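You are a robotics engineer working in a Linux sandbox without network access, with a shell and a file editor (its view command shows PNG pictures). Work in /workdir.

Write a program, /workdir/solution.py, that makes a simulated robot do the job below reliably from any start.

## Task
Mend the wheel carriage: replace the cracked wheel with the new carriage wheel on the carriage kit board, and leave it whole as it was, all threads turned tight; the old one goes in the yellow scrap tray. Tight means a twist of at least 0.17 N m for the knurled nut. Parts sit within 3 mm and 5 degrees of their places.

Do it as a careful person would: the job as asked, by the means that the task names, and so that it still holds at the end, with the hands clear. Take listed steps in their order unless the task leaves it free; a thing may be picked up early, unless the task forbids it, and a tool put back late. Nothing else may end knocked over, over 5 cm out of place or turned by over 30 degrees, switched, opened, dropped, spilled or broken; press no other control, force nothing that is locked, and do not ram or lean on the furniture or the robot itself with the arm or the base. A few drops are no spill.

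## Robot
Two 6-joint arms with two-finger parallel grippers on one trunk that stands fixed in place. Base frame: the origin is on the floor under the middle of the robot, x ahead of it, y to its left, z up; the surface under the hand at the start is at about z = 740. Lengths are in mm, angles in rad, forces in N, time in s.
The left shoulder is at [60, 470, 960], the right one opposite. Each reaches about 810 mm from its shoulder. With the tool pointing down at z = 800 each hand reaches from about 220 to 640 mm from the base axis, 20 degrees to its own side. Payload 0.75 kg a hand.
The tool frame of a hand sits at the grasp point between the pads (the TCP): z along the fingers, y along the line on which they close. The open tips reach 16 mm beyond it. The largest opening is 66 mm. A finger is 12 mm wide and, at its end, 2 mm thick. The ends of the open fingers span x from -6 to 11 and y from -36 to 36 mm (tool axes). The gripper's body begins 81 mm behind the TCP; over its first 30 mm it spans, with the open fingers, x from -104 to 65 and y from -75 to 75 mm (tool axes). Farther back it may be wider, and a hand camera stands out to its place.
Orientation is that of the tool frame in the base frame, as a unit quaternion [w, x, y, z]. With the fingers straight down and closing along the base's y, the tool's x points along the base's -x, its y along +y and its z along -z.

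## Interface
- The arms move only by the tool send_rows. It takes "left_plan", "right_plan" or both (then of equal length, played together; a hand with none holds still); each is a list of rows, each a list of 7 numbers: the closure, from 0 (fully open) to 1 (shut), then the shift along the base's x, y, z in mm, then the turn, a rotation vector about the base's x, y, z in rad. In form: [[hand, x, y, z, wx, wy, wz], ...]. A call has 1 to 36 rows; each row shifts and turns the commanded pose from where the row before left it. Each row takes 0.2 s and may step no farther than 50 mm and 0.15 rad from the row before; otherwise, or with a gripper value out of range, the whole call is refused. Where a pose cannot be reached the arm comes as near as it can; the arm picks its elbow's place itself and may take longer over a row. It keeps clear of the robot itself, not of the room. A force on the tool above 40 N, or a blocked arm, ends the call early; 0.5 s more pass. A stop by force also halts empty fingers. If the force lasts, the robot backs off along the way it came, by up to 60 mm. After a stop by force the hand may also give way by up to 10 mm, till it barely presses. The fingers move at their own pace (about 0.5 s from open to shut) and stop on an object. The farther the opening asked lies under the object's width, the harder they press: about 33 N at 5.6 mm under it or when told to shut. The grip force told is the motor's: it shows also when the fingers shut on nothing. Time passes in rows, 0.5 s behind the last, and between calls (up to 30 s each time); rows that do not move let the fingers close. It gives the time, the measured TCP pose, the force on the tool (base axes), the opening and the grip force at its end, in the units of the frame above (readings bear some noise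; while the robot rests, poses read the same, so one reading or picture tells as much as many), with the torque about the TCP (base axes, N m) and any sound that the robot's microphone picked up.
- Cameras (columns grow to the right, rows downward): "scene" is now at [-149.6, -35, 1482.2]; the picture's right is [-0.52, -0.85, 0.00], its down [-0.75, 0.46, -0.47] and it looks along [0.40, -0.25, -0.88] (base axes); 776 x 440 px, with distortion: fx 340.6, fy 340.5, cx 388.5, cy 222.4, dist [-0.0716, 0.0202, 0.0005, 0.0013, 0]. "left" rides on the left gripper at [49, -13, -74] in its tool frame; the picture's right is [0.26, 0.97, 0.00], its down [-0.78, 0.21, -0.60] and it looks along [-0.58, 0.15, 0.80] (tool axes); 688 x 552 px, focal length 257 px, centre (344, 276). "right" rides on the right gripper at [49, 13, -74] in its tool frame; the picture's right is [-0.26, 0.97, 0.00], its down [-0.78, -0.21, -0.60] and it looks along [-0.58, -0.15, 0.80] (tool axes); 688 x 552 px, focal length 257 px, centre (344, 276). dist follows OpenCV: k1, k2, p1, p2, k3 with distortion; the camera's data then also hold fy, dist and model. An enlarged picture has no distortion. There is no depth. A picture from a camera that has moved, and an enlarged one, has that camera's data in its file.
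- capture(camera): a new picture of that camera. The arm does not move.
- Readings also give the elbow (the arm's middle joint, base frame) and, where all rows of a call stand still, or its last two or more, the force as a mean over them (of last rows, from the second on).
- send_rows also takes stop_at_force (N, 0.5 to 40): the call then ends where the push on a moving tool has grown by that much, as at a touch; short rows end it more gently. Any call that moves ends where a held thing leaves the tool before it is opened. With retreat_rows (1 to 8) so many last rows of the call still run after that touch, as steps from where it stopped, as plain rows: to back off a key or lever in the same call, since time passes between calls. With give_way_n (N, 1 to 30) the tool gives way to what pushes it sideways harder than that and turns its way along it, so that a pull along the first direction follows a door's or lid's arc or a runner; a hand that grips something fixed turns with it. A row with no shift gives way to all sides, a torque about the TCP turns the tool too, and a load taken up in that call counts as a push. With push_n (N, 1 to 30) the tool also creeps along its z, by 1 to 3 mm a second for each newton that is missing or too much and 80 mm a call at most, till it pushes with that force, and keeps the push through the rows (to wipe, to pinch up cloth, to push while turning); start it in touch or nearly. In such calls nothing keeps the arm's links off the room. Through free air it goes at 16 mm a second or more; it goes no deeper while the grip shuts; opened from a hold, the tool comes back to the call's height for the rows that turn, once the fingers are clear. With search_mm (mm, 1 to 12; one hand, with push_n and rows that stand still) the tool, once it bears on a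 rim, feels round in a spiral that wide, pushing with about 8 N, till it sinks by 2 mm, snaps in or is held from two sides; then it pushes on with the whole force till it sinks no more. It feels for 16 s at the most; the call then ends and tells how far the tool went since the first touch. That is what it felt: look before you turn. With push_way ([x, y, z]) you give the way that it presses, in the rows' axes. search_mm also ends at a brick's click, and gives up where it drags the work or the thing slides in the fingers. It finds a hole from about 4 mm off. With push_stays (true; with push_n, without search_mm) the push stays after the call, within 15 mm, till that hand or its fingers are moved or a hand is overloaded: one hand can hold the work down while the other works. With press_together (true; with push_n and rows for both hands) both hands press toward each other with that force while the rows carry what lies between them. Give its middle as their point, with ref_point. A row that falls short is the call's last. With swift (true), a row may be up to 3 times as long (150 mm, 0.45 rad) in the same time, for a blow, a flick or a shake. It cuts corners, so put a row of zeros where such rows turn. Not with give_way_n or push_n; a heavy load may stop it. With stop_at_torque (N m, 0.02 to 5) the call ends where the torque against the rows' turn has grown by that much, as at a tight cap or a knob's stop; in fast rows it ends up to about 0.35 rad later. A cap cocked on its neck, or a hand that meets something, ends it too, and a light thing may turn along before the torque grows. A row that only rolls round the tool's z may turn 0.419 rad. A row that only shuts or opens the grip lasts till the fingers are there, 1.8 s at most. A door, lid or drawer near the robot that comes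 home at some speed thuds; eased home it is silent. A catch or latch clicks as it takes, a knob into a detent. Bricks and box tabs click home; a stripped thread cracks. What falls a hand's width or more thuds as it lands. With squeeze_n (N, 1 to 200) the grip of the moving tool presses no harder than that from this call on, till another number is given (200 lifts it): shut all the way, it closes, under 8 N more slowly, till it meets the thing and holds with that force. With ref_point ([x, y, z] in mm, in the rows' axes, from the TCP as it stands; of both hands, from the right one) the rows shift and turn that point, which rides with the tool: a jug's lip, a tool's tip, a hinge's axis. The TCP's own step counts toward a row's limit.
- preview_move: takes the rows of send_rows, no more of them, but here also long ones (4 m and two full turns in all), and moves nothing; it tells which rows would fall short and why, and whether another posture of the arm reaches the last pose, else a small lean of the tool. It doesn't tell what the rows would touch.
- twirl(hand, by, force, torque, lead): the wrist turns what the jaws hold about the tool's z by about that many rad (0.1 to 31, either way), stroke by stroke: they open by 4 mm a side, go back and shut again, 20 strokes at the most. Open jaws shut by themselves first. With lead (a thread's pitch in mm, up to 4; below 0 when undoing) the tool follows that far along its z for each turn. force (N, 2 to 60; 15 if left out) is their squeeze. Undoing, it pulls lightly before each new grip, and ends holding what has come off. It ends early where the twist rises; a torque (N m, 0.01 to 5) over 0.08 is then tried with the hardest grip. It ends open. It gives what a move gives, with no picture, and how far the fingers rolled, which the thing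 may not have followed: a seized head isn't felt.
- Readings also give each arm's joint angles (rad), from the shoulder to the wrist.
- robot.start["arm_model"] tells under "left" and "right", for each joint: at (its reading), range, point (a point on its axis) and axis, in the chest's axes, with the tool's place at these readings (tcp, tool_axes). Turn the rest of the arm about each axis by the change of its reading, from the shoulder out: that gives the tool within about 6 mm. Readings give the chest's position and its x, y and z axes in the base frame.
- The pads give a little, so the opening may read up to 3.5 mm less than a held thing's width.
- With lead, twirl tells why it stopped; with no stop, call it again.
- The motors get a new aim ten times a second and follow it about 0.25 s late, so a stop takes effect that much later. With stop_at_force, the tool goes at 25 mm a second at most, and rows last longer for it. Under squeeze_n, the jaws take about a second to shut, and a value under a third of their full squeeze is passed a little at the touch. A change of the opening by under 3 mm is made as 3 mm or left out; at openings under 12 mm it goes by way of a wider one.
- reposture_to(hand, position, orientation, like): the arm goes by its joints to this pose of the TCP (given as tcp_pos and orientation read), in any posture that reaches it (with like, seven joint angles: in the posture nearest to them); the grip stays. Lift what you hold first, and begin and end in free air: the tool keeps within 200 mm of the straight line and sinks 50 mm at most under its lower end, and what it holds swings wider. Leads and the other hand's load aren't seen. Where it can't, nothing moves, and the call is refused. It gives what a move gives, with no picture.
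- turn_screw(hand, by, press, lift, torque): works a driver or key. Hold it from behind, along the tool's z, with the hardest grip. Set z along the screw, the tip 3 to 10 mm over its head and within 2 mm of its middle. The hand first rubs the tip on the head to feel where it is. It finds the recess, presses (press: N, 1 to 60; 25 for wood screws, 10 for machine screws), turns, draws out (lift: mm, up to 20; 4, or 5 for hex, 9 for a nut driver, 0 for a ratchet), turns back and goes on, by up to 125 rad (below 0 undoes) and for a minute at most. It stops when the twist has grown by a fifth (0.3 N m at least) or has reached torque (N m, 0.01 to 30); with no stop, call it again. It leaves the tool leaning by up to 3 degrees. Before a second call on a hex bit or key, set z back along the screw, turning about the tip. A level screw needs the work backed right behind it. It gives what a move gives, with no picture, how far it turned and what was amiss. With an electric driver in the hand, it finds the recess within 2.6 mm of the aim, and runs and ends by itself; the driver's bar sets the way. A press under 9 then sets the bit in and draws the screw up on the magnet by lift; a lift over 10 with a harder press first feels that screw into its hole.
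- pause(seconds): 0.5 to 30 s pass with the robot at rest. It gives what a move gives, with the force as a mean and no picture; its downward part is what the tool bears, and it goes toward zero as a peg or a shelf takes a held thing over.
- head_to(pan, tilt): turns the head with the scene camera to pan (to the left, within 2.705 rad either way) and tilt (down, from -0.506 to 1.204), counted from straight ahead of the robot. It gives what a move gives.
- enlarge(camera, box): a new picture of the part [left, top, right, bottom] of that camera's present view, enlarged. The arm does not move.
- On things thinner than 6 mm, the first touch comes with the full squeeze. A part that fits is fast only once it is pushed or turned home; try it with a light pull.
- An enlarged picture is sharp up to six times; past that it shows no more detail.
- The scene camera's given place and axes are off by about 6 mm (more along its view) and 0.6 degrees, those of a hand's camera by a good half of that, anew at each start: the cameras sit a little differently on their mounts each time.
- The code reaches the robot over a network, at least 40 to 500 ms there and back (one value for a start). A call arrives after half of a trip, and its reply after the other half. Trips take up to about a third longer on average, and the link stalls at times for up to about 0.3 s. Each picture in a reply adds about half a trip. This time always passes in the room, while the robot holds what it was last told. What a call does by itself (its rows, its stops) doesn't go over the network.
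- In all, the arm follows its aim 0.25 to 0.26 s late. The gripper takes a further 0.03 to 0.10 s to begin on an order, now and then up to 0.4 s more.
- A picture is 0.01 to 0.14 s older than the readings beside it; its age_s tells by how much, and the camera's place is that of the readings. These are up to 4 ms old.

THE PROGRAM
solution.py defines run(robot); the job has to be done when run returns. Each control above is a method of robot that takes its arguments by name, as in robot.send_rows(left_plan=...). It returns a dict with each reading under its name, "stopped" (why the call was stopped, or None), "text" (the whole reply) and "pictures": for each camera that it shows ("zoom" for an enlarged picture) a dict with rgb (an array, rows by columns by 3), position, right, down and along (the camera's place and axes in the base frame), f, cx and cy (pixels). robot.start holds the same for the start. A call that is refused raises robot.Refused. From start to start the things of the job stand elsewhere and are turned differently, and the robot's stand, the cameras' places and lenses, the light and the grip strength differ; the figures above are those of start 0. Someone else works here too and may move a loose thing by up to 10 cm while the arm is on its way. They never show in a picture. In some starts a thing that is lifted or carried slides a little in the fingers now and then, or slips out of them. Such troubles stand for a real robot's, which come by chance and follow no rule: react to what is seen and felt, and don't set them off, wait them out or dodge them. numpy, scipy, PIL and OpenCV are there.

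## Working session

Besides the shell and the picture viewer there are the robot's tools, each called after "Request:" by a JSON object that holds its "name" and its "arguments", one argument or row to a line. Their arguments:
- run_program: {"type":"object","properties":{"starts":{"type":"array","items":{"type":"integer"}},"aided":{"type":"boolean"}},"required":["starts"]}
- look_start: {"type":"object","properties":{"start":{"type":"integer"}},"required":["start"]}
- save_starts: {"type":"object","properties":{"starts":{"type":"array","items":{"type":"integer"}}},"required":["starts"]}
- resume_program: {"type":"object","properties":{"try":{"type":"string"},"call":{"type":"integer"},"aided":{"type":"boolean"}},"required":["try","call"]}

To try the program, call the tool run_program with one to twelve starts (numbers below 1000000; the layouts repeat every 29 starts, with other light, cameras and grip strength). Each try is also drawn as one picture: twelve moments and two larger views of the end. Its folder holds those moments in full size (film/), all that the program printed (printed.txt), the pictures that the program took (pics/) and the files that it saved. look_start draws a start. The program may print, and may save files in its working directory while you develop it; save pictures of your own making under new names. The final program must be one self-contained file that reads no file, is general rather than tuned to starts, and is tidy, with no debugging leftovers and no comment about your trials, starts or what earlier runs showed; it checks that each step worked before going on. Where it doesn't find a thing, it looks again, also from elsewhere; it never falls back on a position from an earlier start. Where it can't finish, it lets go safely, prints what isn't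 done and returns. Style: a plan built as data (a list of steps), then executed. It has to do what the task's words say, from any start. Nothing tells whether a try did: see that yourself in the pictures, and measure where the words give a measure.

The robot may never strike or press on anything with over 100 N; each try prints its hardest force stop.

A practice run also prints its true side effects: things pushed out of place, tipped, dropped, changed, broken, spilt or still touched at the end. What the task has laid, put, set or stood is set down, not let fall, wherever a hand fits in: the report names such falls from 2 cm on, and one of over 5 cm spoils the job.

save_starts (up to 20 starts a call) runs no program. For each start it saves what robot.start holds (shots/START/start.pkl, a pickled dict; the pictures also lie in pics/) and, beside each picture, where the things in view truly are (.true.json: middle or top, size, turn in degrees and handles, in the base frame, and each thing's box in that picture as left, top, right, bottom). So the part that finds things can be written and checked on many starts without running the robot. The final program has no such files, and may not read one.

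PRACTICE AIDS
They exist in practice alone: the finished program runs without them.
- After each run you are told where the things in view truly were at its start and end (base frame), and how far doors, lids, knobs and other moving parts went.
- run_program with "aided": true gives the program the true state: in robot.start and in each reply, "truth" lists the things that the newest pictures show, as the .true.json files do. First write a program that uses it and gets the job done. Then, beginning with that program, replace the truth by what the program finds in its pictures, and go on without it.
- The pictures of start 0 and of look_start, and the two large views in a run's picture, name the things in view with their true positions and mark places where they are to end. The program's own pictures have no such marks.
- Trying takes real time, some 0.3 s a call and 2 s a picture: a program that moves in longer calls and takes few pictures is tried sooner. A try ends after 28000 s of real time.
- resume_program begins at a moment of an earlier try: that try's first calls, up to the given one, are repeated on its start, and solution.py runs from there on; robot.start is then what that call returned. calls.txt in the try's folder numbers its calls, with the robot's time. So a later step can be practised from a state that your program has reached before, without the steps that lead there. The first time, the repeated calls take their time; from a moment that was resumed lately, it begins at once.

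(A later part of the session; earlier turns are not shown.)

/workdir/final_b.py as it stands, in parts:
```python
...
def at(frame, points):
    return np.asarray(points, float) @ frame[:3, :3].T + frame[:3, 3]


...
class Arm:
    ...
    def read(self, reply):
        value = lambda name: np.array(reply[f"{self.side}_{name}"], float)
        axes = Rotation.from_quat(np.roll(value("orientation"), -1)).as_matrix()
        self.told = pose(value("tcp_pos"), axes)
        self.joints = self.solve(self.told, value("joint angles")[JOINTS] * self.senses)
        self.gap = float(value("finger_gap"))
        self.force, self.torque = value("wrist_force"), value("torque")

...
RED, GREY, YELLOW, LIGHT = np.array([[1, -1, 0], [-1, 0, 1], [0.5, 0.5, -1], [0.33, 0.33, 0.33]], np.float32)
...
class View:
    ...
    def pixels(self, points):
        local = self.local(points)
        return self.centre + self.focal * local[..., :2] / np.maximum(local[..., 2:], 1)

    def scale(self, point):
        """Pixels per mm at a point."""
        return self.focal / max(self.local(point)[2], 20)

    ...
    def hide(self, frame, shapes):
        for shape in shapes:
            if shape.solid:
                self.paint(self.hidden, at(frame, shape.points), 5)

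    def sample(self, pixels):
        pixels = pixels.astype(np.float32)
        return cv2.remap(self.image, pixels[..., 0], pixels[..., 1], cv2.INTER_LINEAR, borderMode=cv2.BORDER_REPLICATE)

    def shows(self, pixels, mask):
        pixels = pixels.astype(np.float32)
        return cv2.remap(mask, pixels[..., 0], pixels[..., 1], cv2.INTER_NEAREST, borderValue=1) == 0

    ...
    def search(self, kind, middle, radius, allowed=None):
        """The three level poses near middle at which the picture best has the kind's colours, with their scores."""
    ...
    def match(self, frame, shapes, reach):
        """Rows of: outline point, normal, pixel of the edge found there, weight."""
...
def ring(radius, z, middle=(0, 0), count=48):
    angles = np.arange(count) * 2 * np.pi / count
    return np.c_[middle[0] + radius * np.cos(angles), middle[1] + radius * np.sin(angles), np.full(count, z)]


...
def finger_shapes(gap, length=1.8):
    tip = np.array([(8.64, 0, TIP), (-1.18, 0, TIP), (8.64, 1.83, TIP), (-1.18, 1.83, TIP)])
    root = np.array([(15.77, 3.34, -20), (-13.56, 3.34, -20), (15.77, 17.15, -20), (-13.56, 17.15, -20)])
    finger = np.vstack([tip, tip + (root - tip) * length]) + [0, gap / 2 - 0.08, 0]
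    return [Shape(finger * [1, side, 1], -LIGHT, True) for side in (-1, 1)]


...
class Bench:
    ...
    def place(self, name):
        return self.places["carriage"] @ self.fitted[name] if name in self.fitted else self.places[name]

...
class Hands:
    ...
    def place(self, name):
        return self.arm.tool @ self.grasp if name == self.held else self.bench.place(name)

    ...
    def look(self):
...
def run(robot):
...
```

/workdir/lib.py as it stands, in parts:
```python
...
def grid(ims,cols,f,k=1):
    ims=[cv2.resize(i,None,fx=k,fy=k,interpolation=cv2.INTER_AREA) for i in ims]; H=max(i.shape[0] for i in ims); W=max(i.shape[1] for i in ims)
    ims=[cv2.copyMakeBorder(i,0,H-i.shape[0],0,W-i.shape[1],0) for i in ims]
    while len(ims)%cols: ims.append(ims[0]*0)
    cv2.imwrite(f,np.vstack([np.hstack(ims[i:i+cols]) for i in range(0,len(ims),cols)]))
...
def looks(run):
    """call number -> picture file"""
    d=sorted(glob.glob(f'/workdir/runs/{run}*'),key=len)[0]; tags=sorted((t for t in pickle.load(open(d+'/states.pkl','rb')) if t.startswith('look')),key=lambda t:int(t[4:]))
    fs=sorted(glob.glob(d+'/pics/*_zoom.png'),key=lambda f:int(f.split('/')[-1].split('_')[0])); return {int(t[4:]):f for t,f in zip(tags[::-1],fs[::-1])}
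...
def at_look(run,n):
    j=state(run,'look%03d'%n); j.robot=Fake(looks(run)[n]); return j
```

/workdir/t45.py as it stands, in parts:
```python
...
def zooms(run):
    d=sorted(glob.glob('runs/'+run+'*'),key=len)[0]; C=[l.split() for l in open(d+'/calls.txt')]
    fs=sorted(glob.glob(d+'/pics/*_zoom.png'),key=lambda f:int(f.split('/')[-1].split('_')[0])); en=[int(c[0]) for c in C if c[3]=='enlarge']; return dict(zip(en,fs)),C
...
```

```bash
cd /workdir && cat dev.py mk.py lib.py ed.py fin.py e51.py t46.py t45.py
```

```text
import pickle, time, base64, traceback
np.set_printoptions(precision=2,suppress=True,linewidth=220)
class Spy:
    def __init__(s,robot,n=0):
        s._r=robot; s.start=robot.start; s.Refused=robot.Refused; s.log=[]; s.n=n; s.last=robot.start; s.things=[]; s.f=open('dev.txt','w'); s.note(robot.start); s.job=None
    def note(s,r):
        if 'truth' in r: s.things=r['truth']
    def tr(s,*names): return ' '.join('%s%s y%s t%s'%(t['name'][-9:],[int(x) for x in t['centre']],t.get('yaw'),t.get('tilt')) for t in s.things if 'centre' in t and any(n in t['name'] for n in names))
    def say(s,*a):
        print(s.n,'t%.0f'%s.last['time_s'],*a,file=s.f,flush=True)
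        if isinstance(a[0],str) and a[0]=='TROUBLE':
            s.keep('trouble%d'%s.n)
            if not isinstance(a[1],(Trouble,s.Refused)): s.say('EXC',traceback.format_exc()[-600:])
    def __getattr__(s,name):
        def call(**k):
            if name=='enlarge' and s.job: s.keep('look%03d'%(s.n+1))
            r=getattr(s._r,name)(**k); s.n+=1; s.note(r)
            if 'left_tcp_pos' in r: s.last=r
            e={a:b for a,b in r.items() if a!='pictures'}; e.update(call=name,n=s.n,args=k); s.log.append(e)
            keys=('time_s','left_','right_','left joints','right joints','chest','head')
            x=' | '.join(l for l in r['text'].split('\n') if l.strip() and not l.startswith(keys))
            if x and name not in('enlarge','capture'): s.say('   TXT',name,x[:400])
            return r
        return call
    def keep(s,tag):
        j=s.job; idx=lambda v:('ARM',j.arms.index(v)) if isinstance(v,Arm) else v
        st={'n':s.n,'job':{k:idx(v) for k,v in vars(j).items() if k not in('robot','arms','bench','first_image')},'bench':vars(j.bench),'arms':[{k:v for k,v in vars(a).items() if k!='robot'} for a in j.arms]}
        s.__dict__.setdefault('states',{})[tag]=pickle.dumps(st)
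    def save(s): pickle.dump(s.log,open('log.pkl','wb')); pickle.dump(s.__dict__.get('states',{}),open('states.pkl','wb'))
def revive(blob,robot):
    st=pickle.loads(blob); j=object.__new__(Job); j.robot=robot; j.bench=Bench(); vars(j.bench).update(st['bench']); j.arms=[]
    for d in st['arms']:
        a=object.__new__(Arm); vars(a).update(d); a.robot=robot; j.arms.append(a)
    for k,v in st['job'].items(): setattr(j,k,j.arms[v[1]] if isinstance(v,tuple) and v[:1]==('ARM',) else v)
    for a in j.arms: a.__dict__.setdefault('calibrated',a.mount is not None); a.__dict__.setdefault('adrift',False); a.__dict__.setdefault('held_gap',None)
    j.__dict__.setdefault('askew',False); j.__dict__.setdefault('viewing_roll',0.0)
    return j,st['n']
STATE=None; FIRST=0; LAST=99; RECOVER=False
def extra(job): pass
def before(job,i): pass
def run(robot):
    robot=Spy(robot)
    if STATE: job,robot.n=revive(base64.b64decode(STATE),robot)
    else: job=Job(robot)
    robot.job=job
    if STATE: job.first_image=View(dict(rgb=cv2.imdecode(np.frombuffer(base64.b64decode(IMAGE),np.uint8),1)[...,::-1],f=1,cx=0,cy=0),None).image
    try:
        for i,step in list(enumerate(PLAN))[FIRST:LAST]:
            robot.keep('step%d'%i); robot.say('=== step',i,step.title); before(job,i)
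            if not carry_out(job,step):
                job.give_up(); robot.say('GAVE UP'); return
        robot.keep('end'); robot.say('=== end'); extra(job)
    except Exception: robot.say('EXC',traceback.format_exc()[-700:]); print('EXC',traceback.format_exc()[-200:])
    finally: robot.save()
# python3 mk.py [extra.py] [run tag [first [last]]]
import sys,glob,pickle,base64
a=sys.argv[1:]; s=''.join(open(f).read() for f in sorted(glob.glob('src/*.py')))+open('dev.py').read()
while a and a[0].endswith('.py'): s+=open(a.pop(0)).read()
if a:
    d=sorted(glob.glob('runs/'+a[0]+'*'),key=len)[0]; b=pickle.load(open(d+'/states.pkl','rb'))[a[1]]
    first=int(a[2]) if len(a)>2 else int(a[1][4:]); s+='\nSTATE=%r; FIRST=%d; LAST=%d\n'%(base64.b64encode(b),first,int(a[3]) if len(a)>3 else 99); print(d,'resume at call',pickle.loads(b)['n'])
    import re; s0=re.search(r'start\d+',d).group(0); src=[f for x in sorted(glob.glob('runs/*_'+s0)) if x<=d and open(x+'/dev.txt').readline().startswith('0 ') for f in sorted(glob.glob(x+'/pics/*_zoom.png'),key=lambda f:int(f.split('/')[-1].split('_')[0]))[:1]][-1]
    s+='IMAGE=%r\n'%base64.b64encode(open(src,'rb').read()); print(src)
open('solution.py','w').write(s); compile(s,'s','exec')
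import glob,json,pickle,time
for f in sorted(glob.glob('/workdir/src/*.py')): exec(compile(open(f).read(),f,'exec'))
np.set_printoptions(precision=2,suppress=True,linewidth=220)
def pic(f):
    p=json.load(open(f[:-4]+'.json')); p['rgb']=cv2.imread(f)[...,::-1].copy(); return p
def camera_of(p): return pose(p['position'],turn(turn_of(np.array([p['right'],p['down'],p['along']]).T)))
def draw(view,frame,shapes,im=None):
    if im is None: im=np.clip(view.image[...,::-1],0,255).astype(np.uint8).copy()
    m=view.match(frame,shapes,3)
    if len(m):
        uv=view.pixels(at(frame,m[:,:3])); r=((uv-m[:,5:7])*m[:,3:5]).sum(1)
        for u,e,w in zip(uv,r,m[:,7]): cv2.circle(im,tuple(np.round(u).astype(int)),1,(0,255,0) if abs(e)<1.5 and w>.2 else (255,0,255),-1)
    return im
def grid(ims,cols,f,k=1):
    ims=[cv2.resize(i,None,fx=k,fy=k,interpolation=cv2.INTER_AREA) for i in ims]; H=max(i.shape[0] for i in ims); W=max(i.shape[1] for i in ims)
    ims=[cv2.copyMakeBorder(i,0,H-i.shape[0],0,W-i.shape[1],0) for i in ims]
    while len(ims)%cols: ims.append(ims[0]*0)
    cv2.imwrite(f,np.vstack([np.hstack(ims[i:i+cols]) for i in range(0,len(ims),cols)]))
def truth(s,name,k=0):
    for c in('scene','right','left'):
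        t=[t for t in json.load(open(f'/workdir/shots/{s%29}/pics/000_{c}.true.json'))['things'] if t['name']==name and 'centre' in t and (name!='carriage wheel' or t['centre'][2]<769)]
        if t: return t[k]
def state(run,tag):
    d=sorted(glob.glob(f'/workdir/runs/{run}*'),key=len)[0]; st=pickle.loads(pickle.load(open(d+'/states.pkl','rb'))[tag]); j=object.__new__(Job); j.bench=Bench(); vars(j.bench).update(st['bench']); j.arms=[]
    for x in st['arms']:
        a=object.__new__(Arm); vars(a).update(x); j.arms.append(a)
    for k,v in st['job'].items(): setattr(j,k,j.arms[v[1]] if isinstance(v,tuple) and v[:1]==('ARM',) else v)
    return j
def looks(run):
    """call number -> picture file"""
    d=sorted(glob.glob(f'/workdir/runs/{run}*'),key=len)[0]; tags=sorted((t for t in pickle.load(open(d+'/states.pkl','rb')) if t.startswith('look')),key=lambda t:int(t[4:]))
    fs=sorted(glob.glob(d+'/pics/*_zoom.png'),key=lambda f:int(f.split('/')[-1].split('_')[0])); return {int(t[4:]):f for t,f in zip(tags[::-1],fs[::-1])}
class Fake:
    def __init__(s,f): s.f=f
    def enlarge(s,**k): return {'pictures':{'zoom':pic(s.f)}}
    def say(s,*a): print(*a)
def at_look(run,n):
    j=state(run,'look%03d'%n); j.robot=Fake(looks(run)[n]); return j
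def sub(f,a,b):
    s=open(f).read(); assert a in s,(f,a); open(f,'w').write(s.replace(a,b))
def between(f,a,b,new):
    s=open(f).read(); i=s.index(a); j=s.index(b,i) if b else len(s); open(f,'w').write(s[:i]+new+s[j:])
A,B,C,D,E,F,G=['/workdir/src/'+x for x in('a_head.py','b_arm.py','c_vision.py','d_parts.py','e_bench.py','f_hands.py','g_job.py')]
# python3 fin.py : the final, stripped solution.py
import glob,ast,re
s=''.join(open(f).read() for f in sorted(glob.glob('src/*.py')))
s=''.join(l for l in s.splitlines(True) if not re.search(r'robot\.say\(|self\.notes',l))
open('solution.py','w').write(s); t=ast.parse(s)
names=[n.id for n in ast.walk(t) if isinstance(n,ast.Name) and isinstance(n.ctx,ast.Load)]+[n.attr for n in ast.walk(t) if isinstance(n,ast.Attribute) and isinstance(n.ctx,ast.Load)]
for n in ast.walk(t):
    if isinstance(n,(ast.FunctionDef,ast.ClassDef)) and n.name not in names+['run','__init__']: print('unused',n.name)
    if isinstance(n,ast.FunctionDef):
        ld={m.id for m in ast.walk(n) if isinstance(m,ast.Name) and isinstance(m.ctx,ast.Load)}
        for x in {m.id for m in ast.walk(n) if isinstance(m,ast.Name) and isinstance(m.ctx,ast.Store)}|{a.arg for a in n.args.args}:
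            if x not in ld and x not in('_','self'): print('unused local',n.name,x)
for n in t.body:
    if isinstance(n,ast.Assign):
        for m in ast.walk(n):
            if isinstance(m,ast.Name) and isinstance(m.ctx,ast.Store) and m.id not in names: print('unused',m.id)
print(len(s.splitlines()),'lines; too long:',[i+1 for i,l in enumerate(s.splitlines()) if len(l)>120])

DROPS={}
def dropper(job,name,where,nth=1):
    """open the fingers unknown to the program while it carries name; where: 'mid' of the nth high travel, or 'over' its end"""
    robot=job.robot; real=robot._r; st={'k':0}
    class Wrap:
        def __getattr__(s,a): return getattr(real,a)
        def send_rows(s,**k):
            key=[a for a in k if a.endswith('_plan')][0]; rows=k[key]
            if job.held==name and st['k']<nth and norm(np.sum(rows,0)[1:3])>(40 if where=='mid' else 30) and job.place(name)[2,3]>BOARD+35:
                st['k']+=1
                if st['k']==nth:
                    cut=len(rows)//2-1 if where=='mid' else len(rows)
                    real.send_rows(**{key:rows[:cut]}); robot.n+=1
                    real.send_rows(**{key:[[0.5,0,0,0,0,0,0]]*2+[[1,0,0,0,0,0,0]]}); robot.n+=1; robot.say('DROPPED',name)
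                    return real.send_rows(**{key:rows[cut:]+[[1,0,0,0,0,0,0]]})
            return real.send_rows(**k)
    robot._r=Wrap()
PLANS=[{2:('first nut','mid'),7:('new wheel','over'),9:('first nut','over')},
       {3:('second nut','over'),6:('cracked wheel','mid'),8:('cover','mid'),11:('second nut','mid')},
       {4:('cover','over'),7:('new wheel','mid'),9:('first nut','mid')}]
def before(job,i):
    if not hasattr(job.robot,'real0') or callable(job.robot.real0): job.robot.real0=[job.robot._r]
    job.robot._r=job.robot.real0[0]
    plan=PLANS[int(abs(job.robot.start['left_tcp_pos'][0])*10)%3]
    if i in plan: dropper(job,*plan[i])
from lib import *
import re,sys
FL=[NUT.shapes[0],Shape(ring(12.2,10),GREY,False),NUT.shapes[2]]
for d in sorted(sum((glob.glob('runs/%s*'%r) for r in sys.argv[1:]),[])):
    run=d[5:]; L=looks(run); T=open(d+'/dev.txt').read().split('\n'); log={e['n']:e for e in pickle.load(open(d+'/log.pkl','rb'))}; step=0; out=[]; arm=False
    for l in T:
        m=re.search(r'=== step (\d+)',l)
        if m: step=int(m[1]); arm=True
        if 'TROUBLE' in l: arm=True
        m=re.match(r'(\d+) t\d+ see (first|second) nut',l)
        if not m or step not in(9,11) or not arm or int(m[1]) not in L: continue
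        j=at_look(run,int(m[1])); j.robot.say=lambda *a:None
        if not j.held: continue
        arm=False; v=j.look(); v.hidden[:]=0; v.hide(j.arm.tool,finger_shapes(j.arm.gap)); g=j.place(j.held)
        a=v.fit(g,NUT.shapes,HELD,3); b=v.fit(g@pose((0,0,4)),FL,HELD,3); c=v.fit(g,FL,HELD,4); b=max(b,c,key=merit)
        out.append('%.2f/%d vs %.2f/%d'%(a.score,a.edges,b.score,b.edges))
    print(run,' | '.join(out),flush=True)
# t45.py run from to cols scale : zoom pictures of an unaided run by call number
from lib import *
import sys
def zooms(run):
    d=sorted(glob.glob('runs/'+run+'*'),key=len)[0]; C=[l.split() for l in open(d+'/calls.txt')]
    fs=sorted(glob.glob(d+'/pics/*_zoom.png'),key=lambda f:int(f.split('/')[-1].split('_')[0])); en=[int(c[0]) for c in C if c[3]=='enlarge']; return dict(zip(en,fs)),C
if __name__=='__main__':
    M,C=zooms(sys.argv[1]); a,b=int(sys.argv[2]),int(sys.argv[3]); ims=[]
    print(' '.join('%s:%s:%s'%(c[0],c[1],c[3][:3]) for c in C if a<=int(c[0])<=b))
    for n,f in M.items():
        if a<=n<=b:
            im=cv2.imread(f); cv2.putText(im,'%d'%n,(10,40),0,1.3,(0,255,255),3); ims.append(im); print(n,np.round(json.load(open(f[:-4]+'.json'))['position']),end='; ')
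    grid(ims,int(sys.argv[4]),'v/a.png',float(sys.argv[5]))
```

```bash
cd /workdir && ls runs | tail -45 | tr '\n' ' '; cat sh.sh sm.sh; ./sh.sh 039_start0 735 800 200 | head -60
```

```text
031_start12 032_start12 033_start12 034_start12 035_start12 036_start12 037_start12 038_start10 038_start14 038_start19 038_start22 038_start23 038_start24 038_start25 038_start26 038_start27 038_start28 039_start0 039_start1 039_start2 039_start3 039_start4 039_start7 040_start101 040_start102 040_start103 040_start104 040_start105 040_start106 040_start107 040_start108 040_start109 040_start110 041_start111 041_start112 041_start113 041_start114 041_start115 041_start116 041_start117 041_start118 041_start119 041_start120 041_start121 041_start122 #!/bin/bash
# sh.sh run from to [width] : shortened dev.txt between call numbers
d=$(ls -d runs/$1* | awk '{print length, $0}' | sort -n | head -1 | cut -d' ' -f2)
awk -v a=${2:-0} -v b=${3:-99999} '$1+0>=a && $1+0<=b && $2 ~ /^t/' $d/dev.txt | grep -E "${5:-.}" | sed 's/first nut/n1/g; s/second nut/n2/g; s/carriage/C/g; s/cracked wheel/ow/g; s/new wheel/nw/g; s/urled nut/N/g; s/age plate/P/g; s/  */ /g; s/\[ /[/g; s/ \]/]/g; s/ t[0-9]* / /' | cut -c1-${4:-200}
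#!/bin/bash
# sm.sh RUNNO : troubles and stops of each start
for d in runs/$1_start*; do echo "== $d $(tail -1 $d/dev.txt | cut -c1-40)"; grep -E "TROUBLE|EXC|FAILED|TXT" $d/dev.txt | grep -v "torque grew" | sed 's/the commanded pose is now the measured one//; s/  */ /g' | cut -c1-${2:-150} | head -${3:-8}; done
736 see C 0.98/310 [-0.37 0.24 -0.59] [1.1 -1. -0.] local [0. 0. 27.]
736 === step 9 put the n1 back
738 pick n1 1.00 [0.97 0.97 0.98] 60 [358.73 -73.14 754.28] moved [0.54 -0. 1.16] yaw -1.4
738 pick n1 1.00 [0.97 0.95 0.97] 59 [358.76 -73.12 754.09] moved [0.02 0.02 -0.19] yaw -2.4
738 pick n2 1.00 [0.98 1. 1.] 56 [461.33 -165.21 752.49] moved [2.43 1.34 0.27] yaw 0.2
738 roll 0.25
741 see n1 0.85/72 [-3.02 -0.67 -1.6] [0. -0. -5.6]
747 see n1 0.71/67 [-0.1 -0.02 -2.18] [0. 0.1 -4.9]
749 pinch n1 23.0 [1.05 0. 19.37]
751 see n1 0.33/24 [-3.7 -0.38 8.81] [0.9 -0.9 -0.7]
754 DROPPED n1
755 TROUBLE what the fingers held has slipped
761 spot tray [('0.84', [362.0, -292.0]), ('0.37', [323.0, -259.0]), ('0.33', [392.0, -250.0])]
761 spot C [('0.92', [410.0, -55.0]), ('0.25', [443.0, -103.0]), ('0.21', [368.0, -4.0])]
761 spot n2 [('0.99', [452.0, -163.0]), ('0.99', [309.0, -1.0]), ('0.58', [533.0, -277.0])]
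761 spot n1 [('0.99', [311.0, -1.0]), ('0.58', [533.0, -277.0]), ('0.48', [611.0, -190.0])]
765 sight n1 [311. -1. 752.] [('0.86/49', [322.0, -2.0, 752.0])]
765 sight upended n1 [311. -1. 752.] []
767 pick n1 1.00 [0.92 0.93 0.95] 58 [322.85 -2.14 752.53] moved [0.45 0. 0.32] yaw -5.9
767 pick n1 1.00 [0.92 0.93 0.93] 57 [322.77 -2.27 752.87] moved [-0.08 -0.13 0.34] yaw 3.8
767 pick n2 0.10 [0. 0.] 0 [458.91 -166.55 752.22] moved [0. 0. 0.] yaw 108.5
767 roll -1.0
770 see n1 0.82/70 [0.8 -1.3 -1.81] [-0.1 -0. 7.3]
773 see n1 0.79/76 [-1.48 0.02 -2.9] [-0.1 -0.1 4.5]
775 pinch n1 23.0 [-0.12 0. 19.73]
777 see n1 0.67/47 [-0.45 1.27 -1.44] [-0.4 -0.1 -0.5]
780 pick C 0.40 [0.99 0.09 0.91 0.08 0.91 0.07 0.99 0.08 0.91 0.08 0.99 0.11] 316 [418.76 -55.05 751.29] moved [1.43 -0.57 0.57] yaw -54.4
780 pick n2 0.11 [0. 0.] 0 [458.91 -166.55 752.22] moved [0. 0. 0.] yaw 108.5
784 see n1 0.68/47 [-0.04 -0.04 -0.07] [0.1 0.1 -0.5] C 1.00/309 [-0.88 -0.29 -0.42] [0.6 -1.7 -0.1] local [-47.42 1.86 53.27]
784 miss [-1.79 -0.59 -2.33] -0.00 above 5.3 tilt 0.5
786 see n1 0.70/48 [-0.04 0.04 -0.04] [0.1 0. -0.5] C 0.99/313 [0.37 0.16 0.23] [0.7 -1.8 0.] local [-48.66 -1.03 49.74]
786 miss [1.18 0.05 1.3] -0.00 above 1.7 tilt 0.3
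788 see n1 0.72/49 [0.03 0.06 0.04] [0.1 -0. -0.3] C 0.99/314 [0.16 0.01 -0.22] [0.7 -1.8 -0.] local [-47.99 -0.4 49.99]
788 miss [0.29 0.23 1.02] -0.00 above 2.0 tilt 0.0
791 see n1 0.68/46 [0.03 0.03 0.08] [0.1 -0. -0.3] C 0.98/311 [-0.73 -0.38 0.09] [0.8 -1.6 0.5] local [-47.74 -1.22 38.08]
791 miss [0.46 0.74 12.95] -0.00 above -9.9 tilt 0.7
794 see n1 0.70/49 [0.08 -0.05 0.1] [0.1 -0. 0.1] C 0.98/312 [-0.16 0.05 -0.16] [0.8 -1.7 0.] local [-47.94 -0.68 33.98]
794 lowered 33.97781757376799 [4. 5.9 -0.7]
796 see n1 0.71/49 [-0.07 0.13 -0.12] [0. -0.1 -0.]
799 pick C 0.40 [0.99 0.1 0.91 0.08 0.91 0.08 0.99 0.09 0.91 0.08 0.99 0.1] 326 [418.28 -55.21 750.71] moved [0.77 0.28 -0.11] yaw -53.3
799 pick n2 0.11 [0. 0.] 0 [458.91 -166.55 752.22] moved [0. 0. 0.] yaw 108.5
```

```bash
cd /workdir && ./sh.sh 039_start7 330 400 200 | head -50
```

```text
331 see cover 0.97/205 [-0. -0. 0.01] [-0.1 0.1 0.]
331 miss [0.2 0.98 5.1] -0.03 above -2.1 tilt 0.2
333 see cover 0.97/205 [0. -0. 0.04] [-0. 0. -0.]
333 miss [0.87 0.34 7.77] -0.02 above -4.8 tilt 0.3
339 see cover 0.95/202 [-0.01 -0.04 0.09] [-0.2 0.1 -0.]
339 lowered 29.416764999728912 [1.8 2.9 -1.7]
342 see C 0.99/305 [0.01 -0.63 0.08] [-0.1 -0.4 -0.1] local [0. 0. 27.]
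342 === step 9 put the n1 back
344 pick n1 1.00 [1. 1. 1.] 57 [416.43 -201.17 753.45] moved [1.6 0.39 0.54] yaw 96.0
344 pick n1 1.00 [1. 1. 1.] 57 [416.37 -201.18 753.74] moved [-0.06 -0. 0.29] yaw 97.2
344 pick n2 1.00 [1. 1. 1.] 40 [477.55 -197.61 753.51] moved [1.53 1.26 1.02] yaw 102.7
344 roll 0.0
347 see n1 1.00/79 [-2.01 -0.44 -0.35] [0. -0. -0.7]
350 see n1 0.94/84 [-0.26 -0.03 -0.48] [-0. -0.1 0.]
351 pinch n1 23.0 [0.91 0. 19.36]
353 see n1 0.97/62 [0.03 0.17 -0.07] [-0. 0. 0.3]
356 DROPPED n1
357 TROUBLE what the fingers held has slipped
363 spot tray [('0.94', [297.0, -39.0]), ('0.46', [258.0, -6.0]), ('0.39', [342.0, -66.0])]
363 spot C [('0.90', [432.0, -105.0]), ('0.26', [465.0, -153.0]), ('0.15', [387.0, -54.0])]
363 spot n2 [('0.99', [377.0, -162.0]), ('0.97', [474.0, -213.0]), ('0.55', [518.0, -258.0])]
363 spot n1 [('1.00', [377.0, -162.0]), ('0.58', [477.0, -219.0]), ('0.56', [518.0, -258.0])]
367 sight n1 [377. -162. 752.] [('0.76/42', [381.0, -146.0, 752.0])]
367 sight upended n1 [377. -162. 752.] []
369 sight n1 [377. -162. 752.] [('0.78/43', [381.0, -145.0, 751.0])]
369 sight upended n1 [377. -162. 752.] []
371 sight n1 [377. -162. 752.] [('0.83/43', [381.0, -147.0, 752.0])]
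371 sight upended n1 [377. -162. 752.] [('0.44/33', [381.0, -145.0, 751.0]), ('0.55/46', [372.0, -159.0, 752.0])]
373 pick n1 1.00 [0.79 0.79 0.81] 46 [380.3 -145.65 752.41] moved [-1.05 0.97 0.48] yaw -2.4
373 pick n1 0.99 [0.77 0.79 0.81] 46 [380.23 -145.67 752.72] moved [-0.07 -0.02 0.31] yaw -2.6
373 pick n2 1.00 [1. 1. 1.] 45 [475.81 -195.89 753.83] moved [-0.21 2.98 1.35] yaw 0.3
373 roll 0.25
376 see n1 0.75/58 [-1.29 -0.55 -1.96] [-0. 0. -3.2]
378 see n1 0.68/60 [0.38 0.49 -1.6] [-0.1 -0. 2.9]
380 pinch n1 23.0 [-0.51 0. 18.54]
382 see n1 0.67/42 [-0.49 0.03 -0.08] [0. -0.1 -0.7]
386 pick C 0.40 [0.99 0.1 0.92 0.07 0.92 0.04 0.99 0.1 0.91 0.08 0.99 0.09] 324 [433.31 -88.37 752.09] moved [-1.17 1.07 -0.14] yaw -56.6
386 pick n2 0.09 [0. 0.] 0 [476.02 -198.88 752.48] moved [0. 0. 0.] yaw 102.6
390 see n1 0.66/42 [-0.36 -0.11 -0.52] [0. 0.1 0.2] C 0.98/326 [0.29 -0.2 0.14] [0.5 -0.3 -0.2] local [-47.8 -1.2 51.2]
390 miss [0.9 0.82 -0.19] 0.00 above 3.2 tilt 0.5
392 see n1 0.67/43 [-0.01 0.01 0.01] [-0.1 0.1 0.4] C 0.98/325 [-0.01 -0.07 0.09] [0.5 -0.3 -0.] local [-47.86 -0.99 51.4]
392 miss [0.75 0.66 -0.39] 0.00 above 3.4 tilt 0.6
395 see n1 0.70/45 [-0.03 0.02 0.01] [-0. 0.1 0.2] C 0.98/314 [-0.03 0.01 -0.05] [0.1 -0.6 0.1] local [-46.7 -2.22 43.55]
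395 miss [1.06 2.29 7.47] 0.00 above -4.5 tilt 1.1
399 see n1 0.71/46 [-0.03 0.01 0.01] [0. 0.1 0.2] C 0.97/314 [0.01 -0.03 -0.18] [0.2 -0.6 -0.] local [-46.42 -1.95 43.54]
399 lowered 43.53680384413485 [-1.7 -0.9 -1.3]
```

```bash
cd /workdir && cat > t47.py <<'E'
from lib import *
import sys
def crop(run,n,name,half=20,out=360):
    j=at_look(run,n); j.robot.say=lambda *a:None; v=j.look(); P=j.place(name); c=v.pixels(at(P,[0,0,8])); h=half*v.scale(P[:3,3])
    M=np.array([[out/2/h,0,out/2-c[0]*out/2/h],[0,out/2/h,out/2-c[1]*out/2/h]])
    im=cv2.warpAffine(cv2.imread(looks(run)[n]),M,(out,out),flags=cv2.INTER_CUBIC); cv2.putText(im,'%s %d'%(run[4:],n),(4,18),0,.6,(0,255,255),2); return im
if __name__=='__main__':
    ims=[crop('039_start0',n,'first nut') for n in (738,741,747,751,767,770,773,777)]+[crop('039_start7',n,'first nut') for n in (344,347,350,353,373,376,378,382)]
    grid(ims,4,'v/a.png')
E
python3 t47.py
```

```text
(no output)
```

View /workdir/v/a.png

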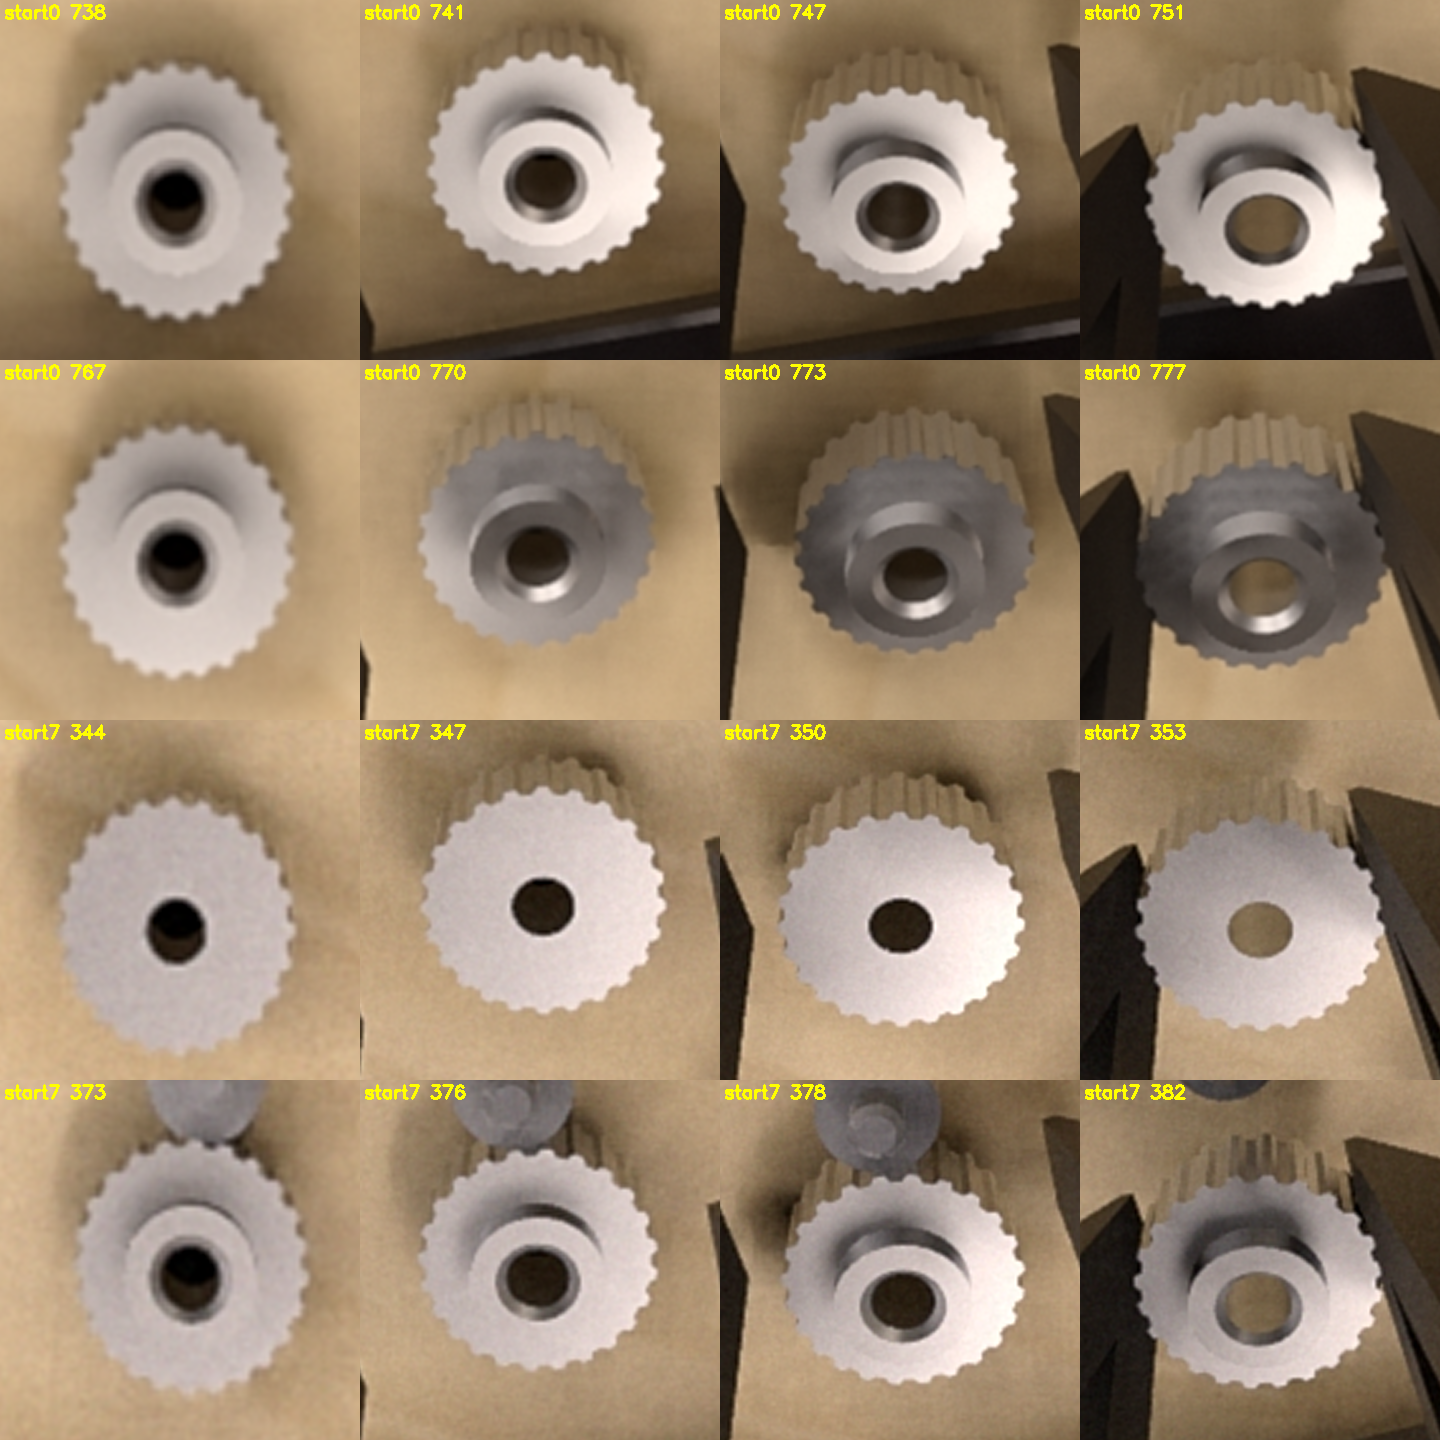

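```bash
cd /workdir && cat > t48.py <<'E'
from lib import *
import re,sys
def rough(v,face):
    spokes=np.stack([ring(r,14,count=36) for r in np.arange(4.6,10,0.7)],1)
    px=v.pixels(at(face,spokes)); light=v.sample(px)@LIGHT; ok=v.shows(px,v.hidden).all(1)
    bend=np.abs(np.diff(light,2,axis=1)).max(1)/np.median(light)
    return np.percentile(bend[ok],70) if ok.any() else -1, np.percentile(bend[ok],85) if ok.any() else -1
if __name__=='__main__':
  for d in sorted(sum((glob.glob('runs/%s*'%r) for r in sys.argv[1:]),[])):
    run=d[5:]; L=looks(run); T=open(d+'/dev.txt').read().split('\n'); step=0; out=[]; arm=False
    for l in T:
        m=re.search(r'=== step (\d+)',l)
        if m: step=int(m[1]); arm=True
        if 'TROUBLE' in l: arm=True
        m=re.match(r'(\d+) t\d+ see (first|second) nut',l)
        if not m or step not in(9,11) or not arm or int(m[1]) not in L: continue
        j=at_look(run,int(m[1])); j.robot.say=lambda *a:None
        if not j.held: continue
        arm=False; v=j.look(); v.hidden[:]=0; v.hide(j.arm.tool,finger_shapes(j.arm.gap)); g=j.place(j.held)
        out.append('%s: %.3f %.3f'%(m[1],*rough(v,g)))
    print(run,' | '.join(out),flush=True)
E
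timeout 550 python3 t48.py 038 039 028
```

```text
028_start0 334: 0.009 0.010 | 447: 0.011 0.012
028_start10 
028_start11 336: 0.013 0.020 | 447: 0.031 0.033
028_start12 314: 0.037 0.045
028_start14 519: 0.023 0.029 | 638: 0.018 0.047
028_start15 339: 0.037 0.044 | 447: 0.033 0.036
028_start18 351: 0.019 0.022 | 464: 0.015 0.018
028_start19 361: 0.024 0.030 | 481: 0.023 0.026
028_start20 373: 0.015 0.019 | 489: 0.014 0.017
028_start21 319: 0.011 0.014 | 437: 0.015 0.018
038_start10 288: 0.022 0.028 | 445: 0.064 0.078
038_start14 428: 0.019 0.024 | 549: 0.056 0.077
038_start19 299: 0.032 0.035 | 418: 0.022 0.026
038_start22 319: 0.017 0.020 | 431: 0.019 0.021
038_start23 322: 0.012 0.016 | 446: 0.014 0.016
038_start24 309: 0.022 0.024 | 433: 0.023 0.026
038_start25 379: 0.027 0.035 | 488: 0.029 0.037
038_start26 320: 0.029 0.032 | 441: 0.030 0.033
038_start27 353: 0.019 0.022 | 461: 0.037 0.043
038_start28 309: 0.011 0.014 | 426: 0.015 0.018
039_start0 751: 0.576 0.692 | 777: 0.445 0.621
039_start1 409: 0.040 0.044 | 551: 0.031 0.035 | 620: 0.039 0.046
039_start2 
039_start3 380: 0.036 0.042 | 405: 0.034 0.039 | 520: 0.079 0.094
039_start4 
039_start7 353: 0.026 0.030 | 382: 0.405 0.555 | 907: 0.029 0.033
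```

```bash
cd /workdir && for r in 035 036 037 039_start1 039_start3; do d=$(ls -d runs/$r* | head -1); echo == $d; grep -E "upended" $d/dev.txt | grep -v sight | cut -c1-150 | head -16; done
```

```text
== runs/035_start12
494 t951 pick upended second nut 0.41 [0.54 0.49 0.59 0.49 0.43 0.27 0.58 0.3  0.57 0.4  0.56 0.4  0.56 0.67 0.64 0.52 0.62 0.46 0.61 0.43 0.57 0.43 0
502 t966 see upended second nut 0.48/85 [-2.62 -1.06  0.26] [ 0.  -0.1 -1.1]
509 t978 see upended second nut 0.62/97 [ 9.29  8.76 -2.49] [  0.    0.  -15.7]
513 t985 pinch upended second nut 23.0 [ 2.88  0.   24.02]
515 t987 see upended second nut 0.56/81 [-1.16 -3.72 -0.23] [ 0.2  0.8 -1.2]
518 t998 see upended second nut 0.61/89 [-0.96 -0.51  0.17] [ 0.2 -0.7  0.3]
521 t1004 put upended second nut [2.92 0.74 3.18] [1.8 0.1 0.9]
== runs/036_start12
432 t773 pick upended second nut 0.52 [0.36 0.25 0.36 0.27 0.26 0.24 0.21 0.28 0.29 0.13 0.19 0.25 0.58 0.34 0.4  0.31 0.32 0.32 0.28 0.29 0.28 0.25 0
435 t784 see FAILED upended second nut 0.25/39 [-9.4  -0.42 -0.42] [-0.1  0.1 -2. ]
435 t784 TROUBLE the upended second nut is not where it should be
510 t988 pick upended second nut 0.26 [0.32 0.15 0.3  0.21 0.39 0.18 0.54 0.22] 44 [ 262.27 -310.48  752.28] moved [-2.48 -0.25  0.28] yaw 2.2
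513 t998 see FAILED upended second nut 0.23/38 [-2.86 -0.55  0.23] [-0.   0.  -4.8]
513 t998 TROUBLE the upended second nut is not where it should be
526 t1021 pick upended second nut 0.52 [0.31 0.41 0.3  0.31 0.41 0.36 0.24 0.31 0.36 0.33 0.24 0.28 0.43 0.44 0.38 0.36 0.45 0.36 0.37 0.32 0.41 0.32 
526 t1021 TROUBLE the upended second nut is not where it was
582 t1170 pick upended second nut 0.48 [0.38 0.5  0.42 0.53 0.34 0.19 0.19 0.19 0.33 0.18 0.23 0.19 0.33 0.17 0.31 0.18 0.55 0.5  0.49 0.63 0.31 0.2  
590 t1189 see FAILED upended second nut 0.29/42 [ 2.15 -5.52 -0.16] [ 0.1  0.  12.9]
590 t1189 TROUBLE the upended second nut is not where it should be
603 t1212 pick upended second nut 0.51 [0.3  0.43 0.3  0.41 0.26 0.28 0.24 0.24 0.3  0.29 0.31 0.28 0.49 0.55 0.37 0.43 0.32 0.3  0.28 0.31 0.3  0.29 
607 t1222 see FAILED upended second nut 0.29/48 [-3.39 -1.68  0.23] [-0. -0.  1.]
607 t1222 TROUBLE the upended second nut is not where it should be
== runs/037_start12
494 t952 pick upended second nut 0.39 [0.58 0.48 0.49 0.47 0.42 0.34 0.49 0.41 0.42 0.34 0.28 0.38 0.58 0.48 0.53 0.47 0.56 0.47 0.53 0.6  0.59 0.41 0
499 t963 see upended second nut 0.67/119 [ 5.01  7.2  -1.32] [-0.  -0.1  5.4]
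507 t976 see upended second nut 0.59/130 [ 2.04  0.19 -1.57] [ 0.   0.1 -1.7]
511 t983 pinch upended second nut 22.8 [ 2.36  0.   23.23]
513 t985 see upended second nut 0.60/102 [-0.36 -3.55 -1.21] [0.5 2.1 0.4]
517 t993 see upended second nut 0.47/81 [-3.85  0.22  2.15] [0.1 1.2 1.9]
520 t999 put upended second nut [ 0.44  0.59 -0.66] [-1.   0.3  0.7]
523 t1003 see upended second nut 0.61/118 [ 4.82 -0.14 -3.  ] [-0.   0.2  0.2]
== runs/039_start1
569 t996 pick upended second nut 0.72 [0.44 0.44 0.42 0.47 0.21 0.29 0.28 0.24 0.26 0.24 0.26 0.26 0.65 0.48 0.49 0.56 0.35 0.38 0.3  0.37 0.28 0.37 0
569 t996 TROUBLE the upended second nut is not where it was
581 t1017 pick upended second nut 0.67 [0.51 0.47 0.49 0.47 0.29 0.36 0.25 0.29 0.28 0.45 0.23 0.21 0.68 0.47 0.51 0.5  0.35 0.37 0.29 0.38 0.34 0.36 
584 t1028 see upended second nut 0.60/102 [0.71 1.38 2.68] [0.3 0.6 0.5]
586 t1031 see upended second nut 0.64/133 [ 0.55  0.02 -0.49] [-0.4 -0.8  0.6]
587 t1032 pinch upended second nut 23.1 [-0.27  0.   24.1 ]
589 t1034 see upended second nut 0.52/84 [-0.6  -0.18 -0.92] [-0.3 -0.5 -0.5]
595 t1042 see upended second nut 0.51/81 [-2.57  1.5  -3.18] [ 0.8  1.6 -4.2]
597 t1046 put upended second nut [-0.23 -1.33 -2.13] [-0.9  0.2 -0.2]
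600 t1050 see upended second nut 0.70/116 [3.77 0.13 1.25] [-0.1 -0.2  2.2]
== runs/039_start3
```

```bash
cd /workdir && cat > t49.py <<'E'
from lib import *
from t45 import zooms
def crop(run,n,name,half=28,out=300):
    j=at_look(run,n); j.robot.say=lambda *a:None; v=j.look(); P=j.place(name); c=v.pixels(at(P,[0,0,12])); h=half*v.scale(P[:3,3])
    M=np.array([[out/2/h,0,out/2-c[0]*out/2/h],[0,out/2/h,out/2-c[1]*out/2/h]])
    im=cv2.warpAffine(cv2.imread(looks(run)[n]),M,(out,out),flags=cv2.INTER_CUBIC); cv2.putText(im,'%s %d'%(run[:10],n),(4,18),0,.6,(0,255,255),2); return im
ims=[crop('037',n,'upended second nut') for n in (494,499,507,513,523)]+[crop('039_start1',n,'upended second nut') for n in (581,584,586,589,600)]
M,C=zooms('041_start119')
for n in sorted(M):
    if 625<=n<=652:
        im=cv2.imread(M[n]); im=cv2.resize(im,(300,int(300*im.shape[0]/im.shape[1])),interpolation=cv2.INTER_AREA); cv2.putText(im,'119 %d'%n,(4,18),0,.6,(0,255,255),2); ims.append(im)
grid(ims,5,'v/a.png')
E
python3 t49.py
```

```text
(no output)
```

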